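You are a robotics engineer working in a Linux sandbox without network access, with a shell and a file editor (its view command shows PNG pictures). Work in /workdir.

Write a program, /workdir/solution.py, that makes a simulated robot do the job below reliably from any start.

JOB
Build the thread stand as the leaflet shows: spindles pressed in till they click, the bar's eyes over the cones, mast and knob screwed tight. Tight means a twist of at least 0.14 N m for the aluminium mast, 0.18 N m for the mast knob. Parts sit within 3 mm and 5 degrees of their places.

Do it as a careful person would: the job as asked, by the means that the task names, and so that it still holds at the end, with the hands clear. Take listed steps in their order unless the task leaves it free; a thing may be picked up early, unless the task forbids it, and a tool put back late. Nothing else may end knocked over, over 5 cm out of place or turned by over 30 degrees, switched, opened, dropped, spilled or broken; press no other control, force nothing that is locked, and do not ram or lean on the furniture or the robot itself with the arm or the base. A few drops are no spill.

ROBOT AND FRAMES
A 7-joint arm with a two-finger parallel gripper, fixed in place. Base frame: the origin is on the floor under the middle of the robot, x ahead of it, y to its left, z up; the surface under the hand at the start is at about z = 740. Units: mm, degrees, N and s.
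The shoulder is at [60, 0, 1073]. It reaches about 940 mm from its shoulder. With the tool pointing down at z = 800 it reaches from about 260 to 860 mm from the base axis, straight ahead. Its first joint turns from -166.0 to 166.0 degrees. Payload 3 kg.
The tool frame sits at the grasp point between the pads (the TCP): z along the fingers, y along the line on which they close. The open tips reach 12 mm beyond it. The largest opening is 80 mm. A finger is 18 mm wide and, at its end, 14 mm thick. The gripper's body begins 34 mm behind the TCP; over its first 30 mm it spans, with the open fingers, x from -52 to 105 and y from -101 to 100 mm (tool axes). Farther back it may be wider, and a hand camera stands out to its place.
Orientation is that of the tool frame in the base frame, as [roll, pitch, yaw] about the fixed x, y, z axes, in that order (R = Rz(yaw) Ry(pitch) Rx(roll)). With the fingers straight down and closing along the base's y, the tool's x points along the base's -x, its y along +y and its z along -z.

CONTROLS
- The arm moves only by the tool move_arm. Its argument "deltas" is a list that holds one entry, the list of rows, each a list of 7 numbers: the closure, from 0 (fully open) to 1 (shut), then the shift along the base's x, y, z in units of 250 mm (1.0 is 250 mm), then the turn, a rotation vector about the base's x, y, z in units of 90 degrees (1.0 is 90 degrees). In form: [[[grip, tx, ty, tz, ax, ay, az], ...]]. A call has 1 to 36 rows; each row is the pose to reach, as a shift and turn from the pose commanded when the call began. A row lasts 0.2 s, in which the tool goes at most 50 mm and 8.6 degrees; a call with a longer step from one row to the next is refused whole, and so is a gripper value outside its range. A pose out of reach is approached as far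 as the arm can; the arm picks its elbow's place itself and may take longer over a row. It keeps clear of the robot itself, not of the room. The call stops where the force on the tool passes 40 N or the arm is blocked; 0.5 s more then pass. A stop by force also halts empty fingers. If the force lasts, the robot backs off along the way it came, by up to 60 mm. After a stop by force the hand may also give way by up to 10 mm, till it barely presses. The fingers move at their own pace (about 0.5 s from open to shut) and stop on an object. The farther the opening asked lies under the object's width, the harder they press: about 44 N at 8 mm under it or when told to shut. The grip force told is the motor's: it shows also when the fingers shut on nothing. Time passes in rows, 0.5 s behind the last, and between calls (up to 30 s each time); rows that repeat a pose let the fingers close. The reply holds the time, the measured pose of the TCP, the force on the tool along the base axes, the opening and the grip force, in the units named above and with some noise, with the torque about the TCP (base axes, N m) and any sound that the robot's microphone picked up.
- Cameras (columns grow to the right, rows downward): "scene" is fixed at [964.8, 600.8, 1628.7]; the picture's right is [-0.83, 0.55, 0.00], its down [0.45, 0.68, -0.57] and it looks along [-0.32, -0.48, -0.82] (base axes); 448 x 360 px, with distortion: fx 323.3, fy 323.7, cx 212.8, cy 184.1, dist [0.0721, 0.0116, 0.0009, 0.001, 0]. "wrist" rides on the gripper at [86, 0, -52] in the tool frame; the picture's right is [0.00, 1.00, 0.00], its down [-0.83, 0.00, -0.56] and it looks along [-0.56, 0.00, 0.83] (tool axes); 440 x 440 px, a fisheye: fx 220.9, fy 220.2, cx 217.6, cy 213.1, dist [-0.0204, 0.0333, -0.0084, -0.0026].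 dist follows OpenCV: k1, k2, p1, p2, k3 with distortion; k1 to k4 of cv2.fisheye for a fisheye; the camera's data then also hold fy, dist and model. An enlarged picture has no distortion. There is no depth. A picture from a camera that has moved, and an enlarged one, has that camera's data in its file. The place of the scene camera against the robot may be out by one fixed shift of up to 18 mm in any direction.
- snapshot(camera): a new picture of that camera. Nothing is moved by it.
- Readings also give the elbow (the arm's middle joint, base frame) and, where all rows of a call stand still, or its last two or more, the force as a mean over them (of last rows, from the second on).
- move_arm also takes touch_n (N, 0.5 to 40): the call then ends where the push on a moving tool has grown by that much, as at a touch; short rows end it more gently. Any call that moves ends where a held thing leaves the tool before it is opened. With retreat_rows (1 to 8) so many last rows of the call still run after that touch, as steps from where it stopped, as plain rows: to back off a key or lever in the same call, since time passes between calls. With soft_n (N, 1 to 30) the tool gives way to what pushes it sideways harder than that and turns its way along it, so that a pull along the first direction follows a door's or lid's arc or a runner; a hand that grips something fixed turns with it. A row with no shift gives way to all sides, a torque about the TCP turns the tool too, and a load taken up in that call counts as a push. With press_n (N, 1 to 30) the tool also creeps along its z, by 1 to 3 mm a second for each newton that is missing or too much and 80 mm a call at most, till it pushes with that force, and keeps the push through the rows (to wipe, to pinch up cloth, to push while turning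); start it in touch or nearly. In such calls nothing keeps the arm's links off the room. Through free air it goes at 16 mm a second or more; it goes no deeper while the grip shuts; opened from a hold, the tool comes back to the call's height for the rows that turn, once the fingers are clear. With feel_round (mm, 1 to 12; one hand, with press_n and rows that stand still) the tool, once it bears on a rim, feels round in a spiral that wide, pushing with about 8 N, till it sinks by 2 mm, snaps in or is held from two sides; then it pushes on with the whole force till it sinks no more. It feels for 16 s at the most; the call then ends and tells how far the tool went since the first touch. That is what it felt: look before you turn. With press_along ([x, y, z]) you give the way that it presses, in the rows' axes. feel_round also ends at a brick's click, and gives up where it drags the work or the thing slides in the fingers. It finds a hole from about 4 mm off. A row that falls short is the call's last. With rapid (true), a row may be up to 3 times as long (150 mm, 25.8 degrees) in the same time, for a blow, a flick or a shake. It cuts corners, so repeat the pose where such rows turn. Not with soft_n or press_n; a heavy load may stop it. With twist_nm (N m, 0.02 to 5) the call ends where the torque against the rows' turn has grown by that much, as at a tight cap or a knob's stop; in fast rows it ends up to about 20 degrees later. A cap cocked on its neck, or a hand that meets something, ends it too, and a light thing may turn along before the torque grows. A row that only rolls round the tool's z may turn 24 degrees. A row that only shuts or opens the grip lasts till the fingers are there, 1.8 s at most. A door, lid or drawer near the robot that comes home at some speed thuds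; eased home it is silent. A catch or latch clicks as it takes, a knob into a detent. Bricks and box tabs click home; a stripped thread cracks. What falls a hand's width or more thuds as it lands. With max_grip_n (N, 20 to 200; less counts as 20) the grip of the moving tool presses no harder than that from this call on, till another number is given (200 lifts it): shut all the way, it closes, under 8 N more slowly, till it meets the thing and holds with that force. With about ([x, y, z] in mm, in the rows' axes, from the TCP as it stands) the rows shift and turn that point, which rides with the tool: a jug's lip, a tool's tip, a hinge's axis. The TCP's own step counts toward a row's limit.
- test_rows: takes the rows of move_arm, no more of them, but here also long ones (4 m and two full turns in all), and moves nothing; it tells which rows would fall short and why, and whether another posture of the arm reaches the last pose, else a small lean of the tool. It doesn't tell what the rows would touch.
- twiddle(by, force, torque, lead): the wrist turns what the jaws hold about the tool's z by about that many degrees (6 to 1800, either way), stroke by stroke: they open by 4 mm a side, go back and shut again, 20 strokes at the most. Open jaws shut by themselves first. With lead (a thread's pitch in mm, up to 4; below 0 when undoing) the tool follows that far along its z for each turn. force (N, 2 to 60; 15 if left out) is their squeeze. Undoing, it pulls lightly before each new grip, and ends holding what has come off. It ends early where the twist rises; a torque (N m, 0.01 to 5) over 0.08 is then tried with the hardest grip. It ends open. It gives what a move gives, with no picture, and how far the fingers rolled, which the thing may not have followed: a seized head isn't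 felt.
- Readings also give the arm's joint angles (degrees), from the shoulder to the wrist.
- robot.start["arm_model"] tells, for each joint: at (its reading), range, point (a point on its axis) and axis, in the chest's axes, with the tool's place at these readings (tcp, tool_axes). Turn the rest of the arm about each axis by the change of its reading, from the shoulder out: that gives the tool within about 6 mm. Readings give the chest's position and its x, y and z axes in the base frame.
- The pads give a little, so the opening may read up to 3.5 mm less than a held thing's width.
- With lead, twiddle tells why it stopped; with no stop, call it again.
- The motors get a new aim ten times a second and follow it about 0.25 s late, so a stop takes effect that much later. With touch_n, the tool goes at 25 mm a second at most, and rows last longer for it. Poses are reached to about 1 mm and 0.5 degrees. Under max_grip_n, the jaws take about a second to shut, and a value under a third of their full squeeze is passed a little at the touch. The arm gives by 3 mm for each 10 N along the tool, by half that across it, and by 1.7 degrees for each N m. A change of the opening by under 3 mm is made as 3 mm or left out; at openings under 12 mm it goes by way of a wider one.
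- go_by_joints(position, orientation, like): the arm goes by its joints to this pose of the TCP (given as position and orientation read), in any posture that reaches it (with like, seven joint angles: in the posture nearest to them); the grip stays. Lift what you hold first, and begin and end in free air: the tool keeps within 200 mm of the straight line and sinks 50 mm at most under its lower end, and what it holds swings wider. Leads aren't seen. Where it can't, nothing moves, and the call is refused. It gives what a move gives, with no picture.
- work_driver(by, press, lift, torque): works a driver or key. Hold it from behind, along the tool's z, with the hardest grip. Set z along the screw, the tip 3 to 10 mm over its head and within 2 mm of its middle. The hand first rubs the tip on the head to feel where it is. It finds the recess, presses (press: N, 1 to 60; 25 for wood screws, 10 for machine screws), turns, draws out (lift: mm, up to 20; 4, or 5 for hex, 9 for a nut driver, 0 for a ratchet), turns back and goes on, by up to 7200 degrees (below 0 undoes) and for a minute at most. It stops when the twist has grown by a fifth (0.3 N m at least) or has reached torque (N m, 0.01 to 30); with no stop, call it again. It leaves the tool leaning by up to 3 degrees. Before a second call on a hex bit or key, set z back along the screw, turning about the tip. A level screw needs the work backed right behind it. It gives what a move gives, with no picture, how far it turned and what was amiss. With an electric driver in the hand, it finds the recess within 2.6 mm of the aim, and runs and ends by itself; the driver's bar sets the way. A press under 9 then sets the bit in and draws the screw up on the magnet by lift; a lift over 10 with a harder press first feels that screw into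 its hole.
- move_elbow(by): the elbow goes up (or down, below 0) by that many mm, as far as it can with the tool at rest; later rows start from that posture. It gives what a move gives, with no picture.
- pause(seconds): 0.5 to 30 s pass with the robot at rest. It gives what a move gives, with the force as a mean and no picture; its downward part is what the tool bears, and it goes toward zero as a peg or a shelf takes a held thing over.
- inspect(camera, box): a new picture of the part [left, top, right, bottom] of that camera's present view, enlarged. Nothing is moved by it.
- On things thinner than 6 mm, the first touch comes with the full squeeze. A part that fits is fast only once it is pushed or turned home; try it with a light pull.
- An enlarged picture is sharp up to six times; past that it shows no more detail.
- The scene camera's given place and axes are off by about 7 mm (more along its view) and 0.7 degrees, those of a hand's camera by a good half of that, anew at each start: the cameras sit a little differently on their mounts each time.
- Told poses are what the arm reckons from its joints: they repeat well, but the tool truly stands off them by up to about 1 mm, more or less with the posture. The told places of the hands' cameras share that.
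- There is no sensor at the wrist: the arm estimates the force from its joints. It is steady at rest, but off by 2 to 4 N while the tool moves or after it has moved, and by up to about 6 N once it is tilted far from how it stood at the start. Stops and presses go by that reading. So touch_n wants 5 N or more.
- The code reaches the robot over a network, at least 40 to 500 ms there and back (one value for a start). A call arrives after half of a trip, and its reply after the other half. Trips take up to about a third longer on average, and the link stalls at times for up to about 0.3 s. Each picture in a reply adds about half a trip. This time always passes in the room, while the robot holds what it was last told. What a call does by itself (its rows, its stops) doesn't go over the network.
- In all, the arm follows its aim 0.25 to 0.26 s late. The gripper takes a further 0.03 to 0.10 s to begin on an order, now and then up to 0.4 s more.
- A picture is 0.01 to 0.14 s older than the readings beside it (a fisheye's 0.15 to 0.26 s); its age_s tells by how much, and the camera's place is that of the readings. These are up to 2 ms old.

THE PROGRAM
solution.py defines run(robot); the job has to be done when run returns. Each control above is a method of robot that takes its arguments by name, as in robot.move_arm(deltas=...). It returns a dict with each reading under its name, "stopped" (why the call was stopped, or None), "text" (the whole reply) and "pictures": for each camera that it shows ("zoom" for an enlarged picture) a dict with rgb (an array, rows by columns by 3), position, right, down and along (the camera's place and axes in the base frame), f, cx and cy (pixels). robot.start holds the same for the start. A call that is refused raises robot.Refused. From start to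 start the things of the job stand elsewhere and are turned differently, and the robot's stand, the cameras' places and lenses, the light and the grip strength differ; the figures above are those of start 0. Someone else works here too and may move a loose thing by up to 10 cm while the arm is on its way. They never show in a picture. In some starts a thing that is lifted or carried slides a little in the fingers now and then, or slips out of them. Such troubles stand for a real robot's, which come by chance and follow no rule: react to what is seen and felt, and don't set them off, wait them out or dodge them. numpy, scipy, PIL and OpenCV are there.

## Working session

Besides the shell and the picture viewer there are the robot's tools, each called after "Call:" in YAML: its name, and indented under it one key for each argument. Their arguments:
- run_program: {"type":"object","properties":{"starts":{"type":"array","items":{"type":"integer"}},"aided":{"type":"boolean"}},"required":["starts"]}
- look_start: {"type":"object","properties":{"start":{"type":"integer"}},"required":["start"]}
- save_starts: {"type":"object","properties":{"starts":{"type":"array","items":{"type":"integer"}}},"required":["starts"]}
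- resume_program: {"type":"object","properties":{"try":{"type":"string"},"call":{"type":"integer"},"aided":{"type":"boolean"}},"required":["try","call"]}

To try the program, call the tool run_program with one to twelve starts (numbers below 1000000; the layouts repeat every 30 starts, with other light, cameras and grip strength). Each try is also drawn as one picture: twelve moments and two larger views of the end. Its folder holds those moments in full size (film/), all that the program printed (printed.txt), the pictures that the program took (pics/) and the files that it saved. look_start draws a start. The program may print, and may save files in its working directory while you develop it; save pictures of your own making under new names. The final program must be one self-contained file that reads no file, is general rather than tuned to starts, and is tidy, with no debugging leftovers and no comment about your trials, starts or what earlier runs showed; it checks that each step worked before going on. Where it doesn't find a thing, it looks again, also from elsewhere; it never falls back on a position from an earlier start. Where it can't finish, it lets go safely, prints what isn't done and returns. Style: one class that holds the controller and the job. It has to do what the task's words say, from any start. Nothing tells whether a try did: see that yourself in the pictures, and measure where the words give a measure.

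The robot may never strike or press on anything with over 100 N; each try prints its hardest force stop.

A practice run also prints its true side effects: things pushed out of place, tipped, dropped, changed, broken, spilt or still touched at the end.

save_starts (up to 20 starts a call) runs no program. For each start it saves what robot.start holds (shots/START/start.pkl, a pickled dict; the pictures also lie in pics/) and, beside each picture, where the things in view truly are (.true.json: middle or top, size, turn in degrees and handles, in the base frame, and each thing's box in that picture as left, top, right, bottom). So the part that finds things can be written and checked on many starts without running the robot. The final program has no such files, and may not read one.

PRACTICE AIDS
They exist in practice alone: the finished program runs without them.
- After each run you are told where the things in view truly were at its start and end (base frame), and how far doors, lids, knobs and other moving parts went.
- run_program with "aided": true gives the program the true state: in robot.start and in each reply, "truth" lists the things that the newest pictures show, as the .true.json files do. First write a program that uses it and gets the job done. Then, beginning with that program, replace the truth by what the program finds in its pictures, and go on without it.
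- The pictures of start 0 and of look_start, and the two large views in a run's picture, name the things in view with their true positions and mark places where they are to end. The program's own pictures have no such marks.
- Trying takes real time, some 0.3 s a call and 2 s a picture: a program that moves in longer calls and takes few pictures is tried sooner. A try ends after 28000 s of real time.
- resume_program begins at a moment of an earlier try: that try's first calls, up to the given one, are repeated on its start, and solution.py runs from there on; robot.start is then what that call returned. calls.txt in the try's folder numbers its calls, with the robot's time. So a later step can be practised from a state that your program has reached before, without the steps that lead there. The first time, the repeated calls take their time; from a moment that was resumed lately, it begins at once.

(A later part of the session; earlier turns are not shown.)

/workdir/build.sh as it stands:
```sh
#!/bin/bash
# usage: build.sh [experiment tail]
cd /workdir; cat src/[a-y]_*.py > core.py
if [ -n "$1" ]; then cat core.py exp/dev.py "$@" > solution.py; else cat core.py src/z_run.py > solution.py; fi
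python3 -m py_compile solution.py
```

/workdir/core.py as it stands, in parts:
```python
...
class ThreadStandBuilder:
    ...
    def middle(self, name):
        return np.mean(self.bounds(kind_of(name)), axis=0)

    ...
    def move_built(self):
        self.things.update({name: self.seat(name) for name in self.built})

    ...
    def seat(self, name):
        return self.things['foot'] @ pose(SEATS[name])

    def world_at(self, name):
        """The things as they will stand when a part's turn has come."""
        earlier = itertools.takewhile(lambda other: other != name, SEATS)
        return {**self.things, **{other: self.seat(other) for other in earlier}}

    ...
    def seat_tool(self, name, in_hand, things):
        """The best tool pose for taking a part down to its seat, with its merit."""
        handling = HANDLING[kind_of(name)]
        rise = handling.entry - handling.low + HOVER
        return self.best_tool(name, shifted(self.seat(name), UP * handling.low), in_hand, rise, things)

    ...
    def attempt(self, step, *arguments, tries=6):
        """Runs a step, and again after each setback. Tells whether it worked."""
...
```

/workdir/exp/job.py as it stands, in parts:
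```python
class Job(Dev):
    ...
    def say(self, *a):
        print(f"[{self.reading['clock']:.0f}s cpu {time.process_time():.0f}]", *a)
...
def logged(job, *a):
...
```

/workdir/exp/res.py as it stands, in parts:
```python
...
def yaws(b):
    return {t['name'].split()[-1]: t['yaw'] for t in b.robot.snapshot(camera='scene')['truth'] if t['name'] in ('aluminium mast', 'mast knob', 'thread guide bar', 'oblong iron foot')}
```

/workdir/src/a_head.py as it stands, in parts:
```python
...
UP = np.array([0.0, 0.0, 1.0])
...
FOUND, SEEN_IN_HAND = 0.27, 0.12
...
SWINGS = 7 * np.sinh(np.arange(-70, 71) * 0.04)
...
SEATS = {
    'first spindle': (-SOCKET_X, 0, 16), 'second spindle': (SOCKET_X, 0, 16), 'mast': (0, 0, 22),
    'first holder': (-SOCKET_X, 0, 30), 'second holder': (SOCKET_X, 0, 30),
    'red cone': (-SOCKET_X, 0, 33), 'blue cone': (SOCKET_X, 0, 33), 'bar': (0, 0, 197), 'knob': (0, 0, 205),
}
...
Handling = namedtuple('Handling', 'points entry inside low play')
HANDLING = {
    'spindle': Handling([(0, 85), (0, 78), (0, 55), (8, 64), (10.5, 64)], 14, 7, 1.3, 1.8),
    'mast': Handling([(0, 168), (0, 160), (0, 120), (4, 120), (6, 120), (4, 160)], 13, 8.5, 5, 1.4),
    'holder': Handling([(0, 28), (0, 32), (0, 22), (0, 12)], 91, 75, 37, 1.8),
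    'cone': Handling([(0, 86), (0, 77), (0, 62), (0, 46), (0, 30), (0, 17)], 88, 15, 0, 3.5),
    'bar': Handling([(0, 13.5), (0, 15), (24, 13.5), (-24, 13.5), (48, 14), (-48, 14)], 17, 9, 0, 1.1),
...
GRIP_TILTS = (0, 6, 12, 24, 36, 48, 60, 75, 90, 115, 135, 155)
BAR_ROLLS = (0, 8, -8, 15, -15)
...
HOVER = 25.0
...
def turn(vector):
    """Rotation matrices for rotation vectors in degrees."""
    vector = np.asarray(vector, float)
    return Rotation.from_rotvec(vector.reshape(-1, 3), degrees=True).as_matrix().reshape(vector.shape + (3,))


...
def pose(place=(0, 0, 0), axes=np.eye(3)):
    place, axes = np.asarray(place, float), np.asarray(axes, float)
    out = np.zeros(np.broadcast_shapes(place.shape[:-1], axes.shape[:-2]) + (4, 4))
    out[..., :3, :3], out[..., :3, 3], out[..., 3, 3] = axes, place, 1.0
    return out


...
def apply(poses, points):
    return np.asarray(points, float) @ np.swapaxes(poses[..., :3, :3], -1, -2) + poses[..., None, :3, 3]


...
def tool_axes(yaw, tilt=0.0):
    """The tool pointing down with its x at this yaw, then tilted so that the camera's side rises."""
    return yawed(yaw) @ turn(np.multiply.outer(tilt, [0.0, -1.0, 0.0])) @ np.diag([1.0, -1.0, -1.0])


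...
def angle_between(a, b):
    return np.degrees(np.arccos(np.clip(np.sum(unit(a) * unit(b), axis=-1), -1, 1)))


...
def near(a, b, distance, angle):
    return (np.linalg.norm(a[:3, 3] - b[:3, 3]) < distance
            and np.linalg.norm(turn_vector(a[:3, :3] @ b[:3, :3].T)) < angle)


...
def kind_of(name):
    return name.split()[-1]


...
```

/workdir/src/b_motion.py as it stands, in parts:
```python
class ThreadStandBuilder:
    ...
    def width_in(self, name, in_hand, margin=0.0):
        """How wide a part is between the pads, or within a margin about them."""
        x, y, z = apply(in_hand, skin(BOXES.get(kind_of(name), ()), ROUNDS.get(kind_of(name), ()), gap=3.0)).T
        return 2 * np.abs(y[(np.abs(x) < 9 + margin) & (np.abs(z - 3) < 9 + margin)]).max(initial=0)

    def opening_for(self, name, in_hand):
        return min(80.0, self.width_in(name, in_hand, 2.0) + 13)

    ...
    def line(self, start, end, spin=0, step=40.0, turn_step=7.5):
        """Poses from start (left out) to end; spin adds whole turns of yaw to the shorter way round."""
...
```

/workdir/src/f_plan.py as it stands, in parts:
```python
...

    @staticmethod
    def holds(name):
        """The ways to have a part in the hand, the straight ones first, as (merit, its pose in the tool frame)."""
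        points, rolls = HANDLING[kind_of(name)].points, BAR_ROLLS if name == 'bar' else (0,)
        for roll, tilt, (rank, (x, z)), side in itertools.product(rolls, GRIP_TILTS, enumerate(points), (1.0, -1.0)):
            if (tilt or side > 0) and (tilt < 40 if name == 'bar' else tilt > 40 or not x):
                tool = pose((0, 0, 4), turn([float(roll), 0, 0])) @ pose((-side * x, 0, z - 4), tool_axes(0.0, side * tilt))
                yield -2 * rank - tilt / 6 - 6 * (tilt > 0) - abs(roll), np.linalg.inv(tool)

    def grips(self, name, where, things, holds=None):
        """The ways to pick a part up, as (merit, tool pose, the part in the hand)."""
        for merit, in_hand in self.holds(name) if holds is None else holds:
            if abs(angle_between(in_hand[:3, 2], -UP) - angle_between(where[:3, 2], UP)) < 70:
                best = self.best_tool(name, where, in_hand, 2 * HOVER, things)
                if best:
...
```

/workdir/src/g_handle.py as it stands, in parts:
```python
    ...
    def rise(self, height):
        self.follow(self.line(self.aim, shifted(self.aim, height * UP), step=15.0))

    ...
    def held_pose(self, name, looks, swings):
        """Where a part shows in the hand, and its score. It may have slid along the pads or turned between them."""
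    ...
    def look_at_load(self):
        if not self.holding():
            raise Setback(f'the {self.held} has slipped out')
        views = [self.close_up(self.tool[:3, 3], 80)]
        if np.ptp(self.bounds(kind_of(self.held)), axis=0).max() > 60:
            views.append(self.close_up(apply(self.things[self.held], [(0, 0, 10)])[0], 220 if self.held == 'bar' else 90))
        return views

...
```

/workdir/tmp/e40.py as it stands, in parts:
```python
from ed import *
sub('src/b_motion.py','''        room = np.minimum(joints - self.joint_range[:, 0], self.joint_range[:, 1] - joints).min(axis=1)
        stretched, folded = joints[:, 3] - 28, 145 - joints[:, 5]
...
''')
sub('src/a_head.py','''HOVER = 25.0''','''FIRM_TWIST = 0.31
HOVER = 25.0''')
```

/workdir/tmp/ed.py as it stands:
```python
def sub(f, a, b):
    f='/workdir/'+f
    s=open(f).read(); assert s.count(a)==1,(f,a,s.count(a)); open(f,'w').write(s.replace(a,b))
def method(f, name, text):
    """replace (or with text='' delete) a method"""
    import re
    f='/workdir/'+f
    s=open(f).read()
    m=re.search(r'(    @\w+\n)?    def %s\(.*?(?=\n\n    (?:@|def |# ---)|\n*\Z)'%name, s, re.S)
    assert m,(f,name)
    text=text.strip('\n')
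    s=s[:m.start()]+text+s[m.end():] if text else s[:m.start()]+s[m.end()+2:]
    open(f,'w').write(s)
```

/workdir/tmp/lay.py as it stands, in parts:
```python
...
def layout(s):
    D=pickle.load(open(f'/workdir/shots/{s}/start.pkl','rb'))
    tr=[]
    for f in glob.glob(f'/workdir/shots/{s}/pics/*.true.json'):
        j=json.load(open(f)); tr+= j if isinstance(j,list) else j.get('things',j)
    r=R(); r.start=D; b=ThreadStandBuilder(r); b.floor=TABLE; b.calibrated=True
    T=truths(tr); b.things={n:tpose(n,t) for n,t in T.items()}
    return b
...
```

```bash
cd /workdir && for r in 023_start13 023_start15 022_start40; do echo == $r; grep -n "mast" runs/$r/full.txt | grep -v "survey\|make_ready" | cut -c1-230 | head -60; done
```

```text
== 023_start13
122:[165s cpu 40] MOUNT mast
125:[168s cpu 41] refine mast True [0.47] at [339.39 682.23 842.6 ] tilt 0.0 yaw 128.6 err [ 2.39  0.23 -1.4 ] true yaw 129.0
128:[173s cpu 41] refine mast True [0.42, 0.42] at [337.36 681.72 844.48] tilt 0.0 yaw 128.6 err [ 0.36 -0.28  0.48] true yaw 129.0
129:[173s cpu 42] take mast point [  0.  -0. 168.] tilt 0.0 tool [337.36 681.72 916.48] lean (array([-0.,  0.,  0.]), np.float64(-71.35347649218052))
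134:[179s cpu 42] refine mast True [0.42, 0.42, 0.38] at [337.36 681.76 844.57] tilt 0.0 yaw 128.6 err [ 0.36 -0.24  0.57] true yaw 129.0
142:[191s cpu 42] MOUNT mast
150:[205s cpu 49] search mast 0.34 (array([618.03, 477.29, 844.89]), array([-0.  , -0.02,  1.  ]))
166:[215s cpu 50] refine mast False [0.16] at [618.03 477.29 844.89] tilt 1.1 yaw -0.0 err [ 173.03 -119.71   89.89] true yaw 46.0
169:[220s cpu 51] refine mast False [0.04] at [337.66 682.02 844.  ] tilt 0.0 yaw 128.6 err [-107.34   85.02   89.  ] true yaw 46.0
172:[224s cpu 51] refine mast False [0.04] at [569.2  445.31 858.  ] tilt 0.0 yaw 33.7 err [ 124.2  -151.69  103.  ] true yaw 46.0
180:[237s cpu 58] search mast 0.28 (array([443.96, 596.87, 756.37]), array([ 0.75, -0.66,  0.03]))
196:[249s cpu 59] refine mast True [0.53] at [445.56 596.43 754.76] tilt 91.6 yaw 49.3 err [ 0.56 -0.57 -0.24] true yaw 46.0
199:[253s cpu 60] refine mast True [0.51, 0.35] at [445.35 595.95 753.97] tilt 91.8 yaw 49.2 err [ 0.35 -1.05 -1.03] true yaw 46.0
200:[253s cpu 62] take mast point [ -4.  -0. 160.] tilt 75.0 tool [493.87 554.08 756.  ] lean (array([11.17, 12.52, -0.  ]), np.float64(-40.74119870367618))
205:[261s cpu 62] refine mast True [0.52, 0.35, 0.34] at [445.43 596.05 754.2 ] tilt 91.6 yaw 49.3 err [ 0.43 -0.95 -0.8 ] true yaw 46.0
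221:[281s cpu 66] check_hold mast shift [-2.97  0.25  0.86] turn [ 0.06 -0.45  0.21] score 0.5 at [569.1  445.37 917.69] tilt 0.5 yaw -61.3 err [ 0.1  -0.63 -2.31] true yaw 92.0
222:[281s cpu 66] lower mast [567.44 449.06 930.18] (array([-66.23, -36.14,   0.  ]), np.float64(-61.15390223975853)) foot at [569.2  445.31 757.5 ] tilt 0.0 yaw 33.7 err [-0.8  -0.69  0.5 ] true yaw 34.0
227:[293s cpu 67] take mast point [  0.  -0. 168.] tilt 0.0 tool [569.2  445.31 932.64] lean (array([ 0., -0.,  0.]), np.float64(-81.3242306264926))
248:[424s cpu 67] refine mast True [0.4] at [569.43 443.78 859.85] tilt 0.0 yaw 33.7 err [-0.57 -2.22  1.85] true yaw 92.0
251:[429s cpu 68] refine mast True [0.39, 0.36] at [569.75 445.02 858.63] tilt 0.0 yaw 33.7 err [-0.25 -0.98  0.63] true yaw 92.0
252:[429s cpu 68] off_seat mast (np.float64(0.8922742161041018), np.float64(0.00011459665254114654))
== 023_start15
121:[160s cpu 30] MOUNT mast
124:[163s cpu 31] refine mast True [0.41] at [253.19 748.09 846.07] tilt 0.0 yaw 117.6 err [ 0.19 -1.91  2.07] true yaw 118.0
127:[168s cpu 31] refine mast True [0.39, 0.52] at [252.66 749.98 843.98] tilt 0.0 yaw 117.6 err [-0.34 -0.02 -0.02] true yaw 118.0
128:[168s cpu 32] take mast point [  0.  -0. 168.] tilt 0.0 tool [252.66 749.98 915.98] lean (array([-0.,  0.,  0.]), np.float64(-167.3948268182184))
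133:[174s cpu 32] refine mast True [0.4, 0.49, 0.44] at [252.75 749.89 844.31] tilt 0.0 yaw 117.6 err [-0.25 -0.11  0.31] true yaw 118.0
142:[189s cpu 33] MOUNT mast
151:[207s cpu 40] search mast 0.38 (array([390.86, 428.92, 769.09]), array([-0.7 , -0.69,  0.2 ]))
167:[218s cpu 41] refine mast True [0.73] at [394.99 447.52 759.  ] tilt 69.0 yaw -44.6 err [  8.99  11.52 -13.  ] true yaw 131.0
170:[223s cpu 41] refine mast True [0.61, 0.43] at [386.71 436.16 776.2 ] tilt 72.9 yaw -45.3 err [0.71 0.16 4.2 ] true yaw 131.0
171:[223s cpu 45] take mast point [ -0.  -0. 168.] tilt 90.0 tool [337.8  387.74 797.35] lean (array([-12.07,  12.09,   0.  ]), np.float64(44.722479805432194))
176:[234s cpu 45] refine mast True [0.62, 0.48, 0.57] at [385.06 436.12 770.68] tilt 76.6 yaw -45.9 err [-0.94  0.12 -1.32] true yaw 131.0
177:Setback: the mast has been moved.
179:[236s cpu 45] MOUNT mast
182:[239s cpu 46] refine mast True [0.76] at [398.98 449.03 760.79] tilt 76.9 yaw -45.9 err [ 12.98  13.03 -11.21] true yaw 131.0
185:[244s cpu 46] refine mast True [0.66, 0.58] at [385.41 436.12 771.35] tilt 76.1 yaw -45.9 err [-0.59  0.12 -0.65] true yaw 131.0
186:[244s cpu 49] take mast point [ -0.  -0. 160.] tilt 90.0 tool [340.76 392.91 786.69] lean (array([-9.82,  9.8 ,  0.  ]), np.float64(44.09136335113646))
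190:[254s cpu 50] refine mast True [0.65, 0.58, 0.73] at [385.32 436.18 771.15] tilt 76.2 yaw -45.9 err [-0.68  0.18 -0.85] true yaw 131.0
206:[280s cpu 53] check_hold mast shift [ 3.7  -0.2  10.82] turn [ -0.   -20.06   0.03] score 0.56 at [497.4  563.76 920.86] tilt 20.1 yaw -101.0 err [ 6.4  31.76 -1.14] true yaw -26.0
216:[290s cpu 57] check_hold mast shift [-7.32 -0.41 -9.1 ] turn [-0.04 20.64  0.21] score 0.29 at [482.18 501.06 932.73] tilt 20.8 yaw -106.2 err [ 0.18 -0.94 -0.27] true yaw -30.0
222:[297s cpu 58] check_hold mast shift [ 0. -0.  0.] turn [ 0. -0. -0.] score 0.31 at [490.67 531.6  895.79] tilt 0.3 yaw -76.3 err [ 0.67 -0.4  -1.21] true yaw -1.0
223:[297s cpu 58] lower mast [490.02 531.76 926.91] (array([87.94, 21.75, -0.  ]), np.float64(-75.87273393359239)) foot at [490.64 531.68 757.5 ] tilt 0.0 yaw 133.9 err [-0.36 -1.32  0.5 ] true yaw 134.0
228:[308s cpu 58] take mast point [  0.  -0. 168.] tilt 0.0 tool [490.64 531.68 934.59] lean (array([ 0., -0.,  0.]), np.float64(18.888961818983564))
267:[454s cpu 59] refine mast True [0.5] at [490.23 532.83 856.06] tilt 1.2 yaw 133.9 err [-0.77 -0.17 -1.94] true yaw -1.0
270:[459s cpu 60] refine mast True [0.43, 0.43] at [489.7  532.44 858.11] tilt 0.0 yaw 133.9 err [-1.3  -0.56  0.11] true yaw -1.0
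271:[459s cpu 60] off_seat mast (np.float64(1.2084505569466708), np.float64(0.00011459347208369784))
== 022_start40
219:[287s cpu 41] MOUNT mast
222:[290s cpu 41] refine mast True [0.51] at [623.72 277.04 840.84] tilt 2.0 yaw 96.0
225:[295s cpu 42] refine mast True [0.43, 0.4] at [624.75 277.02 844.14] tilt 0.0 yaw 96.0
226:[295s cpu 42] take mast point [  0.  -0. 168.] tilt 0.0 tool [624.75 277.02 916.14] lean (array([ 0., -0.,  0.]), np.float64(-83.9860960771995))
230:[300s cpu 43] refine mast True [0.44, 0.39, 0.36] at [624.87 276.97 844.15] tilt 0.0 yaw 96.0
239:[315s cpu 43] DROPPED mast from [647.6 198.  966.2] []
242:[316s cpu 43] MOUNT mast
251:[328s cpu 49] search mast 0.32 (array([508.03, -85.54, 762.6 ]), array([-0.7 ,  0.71,  0.03]))
277:[356s cpu 52] refine mast True [0.3] at [ 515.88 -103.45  758.02] tilt 77.3 yaw -135.8
280:[360s cpu 53] refine mast False [0.3, 0.04] at [ 515.88 -103.45  758.02] tilt 77.3 yaw -135.8
283:[365s cpu 54] refine mast False [0.06] at [625.23 276.39 844.  ] tilt 0.0 yaw 96.0
286:[368s cpu 54] refine mast False [0.02] at [708.79 -12.88 858.  ] tilt 0.0 yaw 15.1
295:[381s cpu 62] search mast 0.31 (array([679.17, 140.3 , 754.04]), array([ 0.43, -0.9 , -0.06]))
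321:[412s cpu 66] refine mast True [0.49] at [687.3  145.15 755.02] tilt 90.8 yaw 23.3
324:[416s cpu 67] refine mast True [0.48, 0.38] at [686.61 144.42 753.38] tilt 91.6 yaw 22.6
325:[416s cpu 69] take mast point [  4.  -0. 160.] tilt 75.0 tool [711.29  85.28 755.55] lean (array([15.24,  6.69, -0.  ]), np.float64(112.59442991970863))
331:[430s cpu 69] refine mast True [0.46, 0.32, 0.39] at [686.02 144.3  753.09] tilt 91.4 yaw 22.9
348:[456s cpu 74] check_hold mast shift [ 3.11 -0.68  1.27] turn [ -0.07 -18.35   0.11] score 0.57 at [701.98   6.08 922.17] tilt 18.3 yaw -70.0
360:[468s cpu 78] check_hold mast shift [-3.54  0.95 -0.04] turn [-0.02 21.45  0.1 ] score 0.26 at [698.12 -33.   927.43] tilt 21.4 yaw -114.6
371:[480s cpu 83] check_hold mast shift [ 0.67 -1.05  1.98] turn [  0.03 -20.53  -0.12] score 0.57 at [701.97   9.05 925.48] tilt 20.2 yaw -69.9
383:[492s cpu 87] check_hold mast shift [-1.33  0.94 -1.87] turn [-0.04 20.64  0.14] score 0.21 at [697.66 -34.83 924.81] tilt 20.6 yaw -114.7
394:[505s cpu 91] check_hold mast shift [ 0.59 -0.84  1.97] turn [  0.04 -21.19  -0.15] score 0.56 at [701.33   9.42 925.27] tilt 21.2 yaw -69.6
395:Setback: the mast does not keep still in the hand.
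396:[505s cpu 91] MOUNT mast
408:[516s cpu 96] check_hold mast shift [-1.27  1.28 -1.5 ] turn [-0.03 21.46  0.13] score 0.23 at [697.5  -35.67 925.74] tilt 21.5 yaw -115.0
419:[529s cpu 99] check_hold mast shift [ 0.39 -1.04  1.77] turn [  0.02 -15.38  -0.09] score 0.6 at [703.86   3.29 923.56] tilt 15.2 yaw -70.1
430:[539s cpu 103] check_hold mast shift [-0.35  1.14 -2.2 ] turn [ 0.1  11.75 -0.22] score 0.25 at [705.57 -29.01 921.89] tilt 11.6 yaw -99.9
441:[550s cpu 107] check_hold mast shift [ 2.75 -1.6   1.77] turn [ -0.09 -18.67   0.15] score 0.53 at [702.29   6.5  922.74] tilt 18.5 yaw -70.4
453:[562s cpu 110] check_hold mast shift [-3.57  1.47  0.14] turn [-0.05 22.17  0.18] score 0.22 at [695.9  -32.91 927.58] tilt 22.1 yaw -119.9
454:Setback: the mast does not keep still in the hand.
455:[562s cpu 110] MOUNT mast
467:[574s cpu 114] check_hold mast shift [ 0. -0.  0.] turn [-0. -0.  0.] score 0.23 at [709.4  -13.98 921.45] tilt 0.1 yaw -70.3
468:[574s cpu 114] lower mast [710.84 -17.66 926.74] (array([73.62, 26.8 , -0.  ]), np.float64(-69.7432781886391)) foot at [708.83 -13.91 757.5 ] tilt 0.0 yaw 15.1
472:Setback: the mast does not go into its place.
474:[585s cpu 114] MOUNT mast
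485:[592s cpu 117] check_hold mast shift [ 0.39 -1.14  1.58] turn [  0.04 -15.38  -0.13] score 0.59 at [703.34   3.67 923.07] tilt 15.1 yaw -69.7 err [-6.66 21.67  4.07] true yaw -92.0
496:[603s cpu 121] check_hold mast shift [ 0.98  1.16 -1.66] turn [ 0.15 -7.65 -0.19] score 0.59 at [708.74  -7.08 922.25] tilt 7.5 yaw -100.0 err [ 5.74 28.92 -1.75] true yaw -123.0
508:[613s cpu 125] check_hold mast shift [-1.   -0.26  0.69] turn [-0.02 23.5   0.  ] score 0.19 at [696.2  -35.57 924.98] tilt 23.4 yaw -119.9 err [ 2.2   3.43 -1.02] true yaw -144.0
520:[626s cpu 128] check_hold mast shift [ 0.77 -0.91  1.89] turn [ -0.13 -21.89   0.29] score 0.53 at [700.58  10.17 926.65] tilt 22.0 yaw -70.2 err [-9.42 28.17  5.65] true yaw -92.0
531:[636s cpu 133] check_hold mast shift [-0.17  0.3   0.34] turn [ 0.15 -0.87 -0.22] score 0.52 at [709.92 -12.66 920.55] tilt 0.9 yaw -114.7 err [13.92 28.34 -5.45] true yaw -139.0
532:[636s cpu 133] lower mast [706.04 -19.07 928.54] (array([ 50.84, -23.58,   0.  ]), np.float64(-114.96592157893635)) foot at [708.77 -13.79 757.5 ] tilt 0.0 yaw 15.1 err [-0.23  0.21  0.5 ] true yaw 15.0
536:Setback: the mast does not go into its place.
```

```bash
cd /workdir/tmp && cat lay.py p4.py; cat > e41.py <<'E'
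from ed import *
sub('src/a_head.py',"""    'mast': Handling([(0, 168), (0, 160), (0, 120), (4, 120), (6, 120), (4, 160)], 13, 8.5, 5, 1.4),""",
"""    'mast': Handling([(0, 168), (0, 160), (3.5, 112), (5.5, 112), (4.5, 130), (4.5, 90)], 13, 8.5, 5, 1.4),""")
method('src/f_plan.py','holds','''
    @staticmethod
    def holds(name):
        """The ways to have a part in the hand, the straight ones first, as (merit, its pose in the tool frame).

        From the side, the mast is only taken square by its shaft, which the pads' groove then keeps in line.
        """
        points, rolls = HANDLING[kind_of(name)].points, BAR_ROLLS if name == 'bar' else (0,)
        for roll, tilt, (rank, (x, z)), side in itertools.product(rolls, GRIP_TILTS, enumerate(points), (1.0, -1.0)):
            suits = {'bar': tilt < 40, 'mast': tilt == 90 if x else tilt < 40}.get(name, tilt > 40 or not x)
            if suits and (tilt or side > 0):
                tool = pose((0, 0, 4), turn([float(roll), 0, 0])) @ pose((-side * x, 0, z - 4), tool_axes(0.0, side * tilt))
                yield -2 * rank - tilt / 6 - 6 * (tilt > 0) - abs(roll), np.linalg.inv(tool)
''')
E
python3 e41.py; cd ..; ./build.sh exp/job.py
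```

```text
from off import *
import json
def layout(s):
    D=pickle.load(open(f'/workdir/shots/{s}/start.pkl','rb'))
    tr=[]
    for f in glob.glob(f'/workdir/shots/{s}/pics/*.true.json'):
        j=json.load(open(f)); tr+= j if isinstance(j,list) else j.get('things',j)
    r=R(); r.start=D; b=ThreadStandBuilder(r); b.floor=TABLE; b.calibrated=True
    T=truths(tr); b.things={n:tpose(n,t) for n,t in T.items()}
    return b
if __name__=='__main__':
  for s in range(20):
    b=layout(s); f=b.things.get('foot'); L=b.things.get('leaflet')
    if f is None: print(s,'no foot',list(b.things)); continue
    sh=b.joint_points[0]
    print(s, sh, 'foot',f[:2,3], round(bearing_of(f[:3,0])), 'r',round(np.hypot(*(f[:2,3]-sh[:2]))), [round(np.hypot(*(b.seat(n)[:2,3]-sh[:2]))) for n in ('red cone','blue cone')], 'leaf', None if L is None else (round(np.hypot(*(L[:2,3]-sh[:2]))), round(np.linalg.norm(L[:2,3]-f[:2,3]))), len(b.things))
#S=loadlog('023_start16'); b=S[0]
#d=np.array([b.forward(e['joints'][None])[0][0,:3,3]-e['tool'][:3,3] for e in S[1]]); print(d.mean(0),d.std(0),np.abs(d).max(0))
from lay import *
def seats(b,names=('first spindle','second spindle','first holder','second holder','red cone','blue cone','mast','bar','knob')):
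    out=[]
    for name in names:
        things={k:v for k,v in b.world_at(name).items() if k in('foot','leaflet') or k in SEATS and list(SEATS).index(k)<list(SEATS).index(name)}
        things[name]=b.seat(name)
        r='--'
        for m,h in b.holds(name):
            if angle_between(h[:3,2],-UP)>50: break
            t=b.seat_tool(name,h,things)
            if t: r=f'{angle_between(h[:3,2],-UP):.0f}/{t[0]:.0f}'; break
        out.append(r)
    return out
if __name__=='__main__':
  for s in range(20):
    b=layout(s); print(s,seats(b))
```

```bash
cd /workdir/tmp && cat > p6.py <<'E'
from lay import *
for s in range(20):
    b=layout(s); name='mast'
    things={k:v for k,v in b.world_at(name).items() if k!='mast'}
    things[name]=b.seat(name)
    out=[]
    for m,h in b.holds(name):
        if angle_between(h[:3,2],-UP)<50: continue
        t=b.seat_tool(name,h,things)
        out.append('--' if t is None else f'{t[0]:.0f}')
    print(s,out)
E
python3 p6.py
```

```text
0 ['--', '--', '--', '--', '--', '--', '29', '--']
1 ['--', '--', '--', '--', '--', '--', '34', '33']
2 ['--', '--', '--', '--', '--', '--', '35', '--']
3 ['--', '--', '--', '--', '--', '--', '35', '34']
4 ['--', '--', '--', '--', '--', '--', '31', '--']
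5 ['--', '--', '--', '--', '--', '--', '--', '--']
6 ['--', '--', '--', '--', '--', '--', '35', '30']
7 ['--', '--', '--', '--', '--', '--', '35', '34']
8 ['--', '--', '--', '--', '--', '--', '35', '--']
9 ['--', '--', '--', '--', '--', '--', '26', '--']
10 ['--', '--', '--', '--', '--', '--', '35', '34']
11 ['--', '--', '--', '--', '--', '--', '35', '--']
12 ['--', '--', '--', '--', '--', '--', '35', '--']
13 ['--', '--', '--', '--', '--', '--', '35', '34']
14 ['--', '--', '--', '--', '--', '--', '35', '34']
15 ['--', '--', '--', '--', '--', '--', '28', '--']
16 ['--', '--', '--', '--', '--', '--', '35', '--']
17 ['--', '--', '--', '--', '--', '--', '35', '27']
18 ['--', '--', '--', '--', '--', '--', '35', '26']
19 ['--', '--', '--', '--', '--', '--', '26', '--']
```

```bash
cd /workdir/tmp && cat > e42.py <<'E'
from ed import *
sub('src/b_motion.py',"""        return min(80.0, self.width_in(name, in_hand, 2.0) + 13)""",
"""        \"\"\"The opening with which the fingers pass a part. Those at the mast's shaft must pass its head too.\"\"\"
        return min(80.0, self.width_in(name, in_hand, 60.0 if name == 'mast' else 2.0) + 13)""")
E
python3 e42.py; cd ..; ./build.sh exp/job.py; cd tmp; python3 p6.py
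```

```text
0 ['33', '31', '35', '33', '39', '37', '--', '--']
1 ['43', '41', '43', '41', '39', '37', '44', '38']
2 ['43', '42', '43', '42', '39', '38', '45', '--']
3 ['43', '42', '43', '42', '39', '38', '45', '40']
4 ['42', '41', '43', '42', '39', '38', '--', '--']
5 ['--', '--', '--', '--', '39', '37', '--', '--']
6 ['43', '42', '43', '42', '39', '37', '45', '34']
7 ['43', '42', '43', '42', '39', '38', '45', '40']
8 ['43', '29', '43', '--', '39', '38', '45', '--']
9 ['40', '--', '41', '--', '39', '38', '--', '--']
10 ['43', '43', '43', '43', '39', '38', '45', '38']
11 ['38', '--', '40', '--', '39', '38', '--', '--']
12 ['41', '39', '41', '39', '39', '37', '--', '--']
13 ['43', '42', '43', '42', '39', '38', '45', '40']
14 ['43', '42', '43', '42', '39', '38', '45', '40']
15 ['38', '33', '38', '33', '39', '37', '--', '--']
16 ['41', '39', '41', '40', '39', '37', '--', '--']
17 ['42', '40', '42', '41', '39', '38', '42', '30']
18 ['42', '41', '43', '41', '39', '37', '28', '28']
19 ['43', '28', '43', '30', '39', '38', '--', '--']
```

```bash
cd /workdir/tmp && cat > e43.py <<'E'
from ed import *
method('src/g_handle.py','check_hold','''
    def likely_swings(self):
        """How the held part may have turned between the pads, as sets of angles to try one after the other.

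        One that hangs in balance and has touched nothing is expected to slide at most. The mast's shaft lies fast
        in the pads' groove.
        """
        in_hand, down = self.picked
        if self.held == 'mast' and abs(in_hand[0, 2]) > 0.9:
            return [[0.0]]
        lever = np.cross(apply(in_hand, [self.middle(self.held)])[0] - (0, 0, 3), down)[1]
        steady = abs(lever) < 8 and angle_between(-self.tool[2, :3], down) < 20 and not self.misses
        return [[0.0], SWINGS] if steady else [SWINGS]

    def check_hold(self):
        """Looks at the held part. What seems to be a shift is looked at again from higher up, before another background."""
        name, looks, trials = self.held, [[view] for view in self.look_at_load()], self.likely_swings()
        in_hand, score = self.held_pose(name, looks, trials[0])
        if score > SEEN_IN_HAND and near(in_hand, self.in_hand, 1.3, 2):
            return
        self.rise(HOVER)
        looks = [views + [view] for views, view in zip(looks, self.look_at_load())]
        for swings in trials:
            in_hand, score = self.held_pose(name, looks, swings)
            if score > SEEN_IN_HAND:
                if not near(in_hand, self.in_hand, 1.3, 2):
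                    self.in_hand = in_hand
                return
''')
E
python3 e43.py; cd ..; cat > exp/x.py <<'E'


class MastDropper(Dropper):
    def last_turn(self, name):
        r = super().last_turn(name)
        self.say('RESULT last_turn', name, r, yaws(self))
        return r
    def lower(self, name, goal):
        self.say('yaws', yaws(self), 'in_hand', self.in_hand[:3, 3], self.in_hand[:3, 2])
        return super().lower(name, goal)
    def run(self):
        if self.attempt(self.prepare):
            for name in list(SEATS)[:3]:
                if self.attempt(self.mount, name):
                    self.built.append(name); self.move_built()
        print('RESULT built', self.built)


def run(robot):
    logged(MastDropper(robot, ['mast']))
E
./build.sh exp/job.py exp/drop.py exp/res.py exp/x.py
```

```text
(no output)
```

Call:
run_program:
  starts: [35,40,45,49]
  aided: true

```text
start 35: the program ran to its end; ended at 423 s after 174 calls; force stops 0; side effects: none; picture: runs/032_start35/film.png
truly, at the start (base frame, mm): oblong iron foot middle [567.0, 484.0, 757.0], turned 167.0 degrees; cone holder middle [848.0, 294.0, 764.0], turned 11.0 degrees; red thread cone middle [601.0, 291.0, 792.0], turned -47.0 degrees; cone holder middle [674.0, 213.0, 756.0], turned 38.0 degrees; blue thread cone middle [741.0, 376.0, 800.0], turned -54.0 degrees; thread guide bar middle [453.0, 708.0, 760.0], turned 135.0 degrees; wooden spindle middle [421.0, 612.0, 800.0], turned 135.0 degrees; wooden spindle middle [378.0, 655.0, 800.0], turned 135.0 degrees; aluminium mast middle [327.0, 706.0, 844.0], turned 135.0 degrees; mast knob middle [328.0, 567.0, 748.0], turned -66.0 degrees; thread stand leaflet middle [362.0, 315.0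, 873.0], turned 134.0 degrees
truly, at the end (base frame, mm): oblong iron foot middle [567.0, 484.0, 757.0], turned 167.0 degrees; cone holder middle [848.0, 294.0, 764.0], turned 11.0 degrees; red thread cone middle [601.0, 291.0, 792.0], turned -47.0 degrees; cone holder middle [674.0, 213.0, 756.0], turned 38.0 degrees; blue thread cone middle [741.0, 376.0, 800.0], turned -54.0 degrees; thread guide bar middle [453.0, 708.0, 760.0], turned 135.0 degrees; wooden spindle middle [624.0, 472.0, 809.0], turned 110.0 degrees; wooden spindle middle [510.0, 497.0, 809.0], turned 126.0 degrees; aluminium mast middle [567.0, 484.0, 858.0], turned -83.0 degrees; mast knob middle [328.0, 567.0, 748.0], turned -66.0 degrees; thread stand leaflet middle [362.0, 315.0, 873.0], turned 134.0 degrees; cone board middle [760.0, 322.0, 744.0], turned 135.0 degrees; mast board middle [403.0, 694.0, 754.0], turned 135.0 degrees
solution.py:1998: UserWarning: Gimbal lock detected. Setting third angle to zero since it is not possible to uniquely determine all angles.
  return super().bring(name)
RESULT built ['first spindle', 'second spindle', 'mast']

start 40: the program ran to its end; ended at 494 s after 226 calls; force stops 0; side effects: none; picture: runs/032_start40/film.png
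truly, at the start (base frame, mm): oblong iron foot middle [709.0, -14.0, 757.0], turned 15.0 degrees; cone holder middle [523.0, -316.0, 756.0], turned -146.0 degrees; red thread cone middle [688.0, -351.0, 800.0], turned 39.0 degrees; cone holder middle [736.0, -188.0, 760.0], turned 108.0 degrees; blue thread cone middle [520.0, -141.0, 762.0], turned -123.0 degrees; thread guide bar middle [723.0, 199.0, 760.0], turned 96.0 degrees; wooden spindle middle [639.0, 145.0, 800.0], turned 96.0 degrees; wooden spindle middle [632.0, 205.0, 800.0], turned 96.0 degrees; aluminium mast middle [625.0, 276.0, 844.0], turned 96.0 degrees; mast knob middle [528.0, 219.0, 748.0], turned -145.0 degrees; thread stand leaflet middle [367.0, -95.0, 873.0], turned 91.0 degrees; cone board middle [665.0, -310.0, 744.0], turned 90.0 degrees
truly, at the end (base frame, mm): oblong iron foot middle [709.0, -13.0, 757.0], turned 15.0 degrees; cone holder middle [523.0, -316.0, 756.0], turned -146.0 degrees; red thread cone middle [688.0, -351.0, 800.0], turned 39.0 degrees; cone holder middle [736.0, -188.0, 760.0], turned 108.0 degrees; blue thread cone middle [520.0, -141.0, 762.0], turned -123.0 degrees; thread guide bar middle [723.0, 199.0, 760.0], turned 96.0 degrees; wooden spindle middle [653.0, -29.0, 809.0], turned 92.0 degrees; wooden spindle middle [764.0, 2.0, 809.0], turned 76.0 degrees; aluminium mast middle [709.0, -13.0, 858.0], turned 68.0 degrees; mast knob middle [528.0, 219.0, 748.0], turned -145.0 degrees; thread stand leaflet middle [367.0, -95.0, 873.0], turned 91.0 degrees; cone board middle [665.0, -310.0, 744.0], turned 90.0 degrees; mast board middle [676.0, 219.0, 754.0], turned 96.0 degrees
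RESULT built ['first spindle', 'second spindle', 'mast']

start 45: the program ran to its end; ended at 630 s after 264 calls; force stops 0; side effects: none; picture: runs/032_start45/film.png
truly, at the start (base frame, mm): oblong iron foot middle [491.0, 533.0, 757.0], turned 134.0 degrees; cone holder middle [605.0, 394.0, 764.0], turned 45.0 degrees; red thread cone middle [750.0, 187.0, 773.0], turned 49.0 degrees; cone holder middle [510.0, 299.0, 756.0], turned 133.0 degrees; blue thread cone middle [592.0, 230.0, 792.0], turned -141.0 degrees; thread guide bar middle [373.0, 715.0, 760.0], turned 118.0 degrees; wooden spindle middle [314.0, 634.0, 800.0], turned 118.0 degrees; wooden spindle middle [286.0, 687.0, 800.0], turned 118.0 degrees; aluminium mast middle [253.0, 751.0, 844.0], turned 118.0 degrees; mast knob middle [136.0, 683.0, 748.0], turned -173.0 degrees; thread stand leaflet middle [282.0, 312.0, 873.0], turned 134.0 degrees; cone board middle [649.0, 369.0, 744.0], turned 137.0 degrees
truly, at the end (base frame, mm): oblong iron foot middle [490.0, 533.0, 757.0], turned 134.0 degrees; cone holder middle [605.0, 394.0, 764.0], turned 45.0 degrees; red thread cone middle [750.0, 187.0, 773.0], turned 49.0 degrees; cone holder middle [510.0, 299.0, 756.0], turned 133.0 degrees; blue thread cone middle [592.0, 230.0, 792.0], turned -141.0 degrees; thread guide bar middle [373.0, 715.0, 760.0], turned 118.0 degrees; wooden spindle middle [531.0, 491.0, 809.0], turned 94.0 degrees; wooden spindle middle [450.0, 574.0, 809.0], turned 109.0 degrees; aluminium mast middle [490.0, 533.0, 858.0], turned 91.0 degrees; mast knob middle [136.0, 683.0, 748.0], turned -173.0 degrees; thread stand leaflet middle [282.0, 312.0, 873.0], turned 134.0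 degrees; mast board middle [322.0, 717.0, 754.0], turned 118.0 degrees; cone board middle [649.0, 369.0, 744.0], turned 137.0 degrees
the mast has not come tight. | RESULT built ['first spindle', 'second spindle', 'mast']

start 49: the program ran to its end; ended at 517 s after 182 calls; force stops 0; side effects: none; picture: runs/032_start49/film.png
truly, at the start (base frame, mm): oblong iron foot middle [520.0, 453.0, 757.0], turned 177.0 degrees; cone holder middle [810.0, 221.0, 764.0], turned -78.0 degrees; red thread cone middle [637.0, 106.0, 762.0], turned -35.0 degrees; cone holder middle [675.0, 359.0, 763.0], turned 157.0 degrees; blue thread cone middle [519.0, 370.0, 763.0], turned 105.0 degrees; thread guide bar middle [370.0, 646.0, 760.0], turned 129.0 degrees; wooden spindle middle [328.0, 555.0, 800.0], turned 129.0 degrees; wooden spindle middle [290.0, 601.0, 800.0], turned 129.0 degrees; aluminium mast middle [245.0, 657.0, 844.0], turned 129.0 degrees; mast knob middle [346.0, 602.0, 756.0], turned -89.0 degrees; thread stand leaflet middle [348.0, 253.0, 873.0], turned 134.0 degrees
truly, at the end (base frame, mm): oblong iron foot middle [520.0, 453.0, 757.0], turned 176.0 degrees; cone holder middle [810.0, 221.0, 764.0], turned -78.0 degrees; red thread cone middle [637.0, 106.0, 762.0], turned -35.0 degrees; cone holder middle [675.0, 359.0, 763.0], turned 157.0 degrees; blue thread cone middle [518.0, 370.0, 762.0], turned 104.0 degrees; thread guide bar middle [370.0, 646.0, 760.0], turned 129.0 degrees; wooden spindle middle [577.0, 449.0, 809.0], turned 101.0 degrees; wooden spindle middle [462.0, 458.0, 809.0], turned 111.0 degrees; aluminium mast middle [520.0, 453.0, 858.0], turned 11.0 degrees; mast knob middle [346.0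, 602.0, 756.0], turned -89.0 degrees; thread stand leaflet middle [348.0, 253.0, 873.0], turned 134.0 degrees; cone board middle [722.0, 248.0, 744.0], turned 141.0 degrees
solution.py:1998: UserWarning: Gimbal lock detected. Setting third angle to zero since it is not possible to uniquely determine all angles.
  return super().bring(name)
the mast has been moved. | RESULT built ['first spindle', 'second spindle', 'mast']
```

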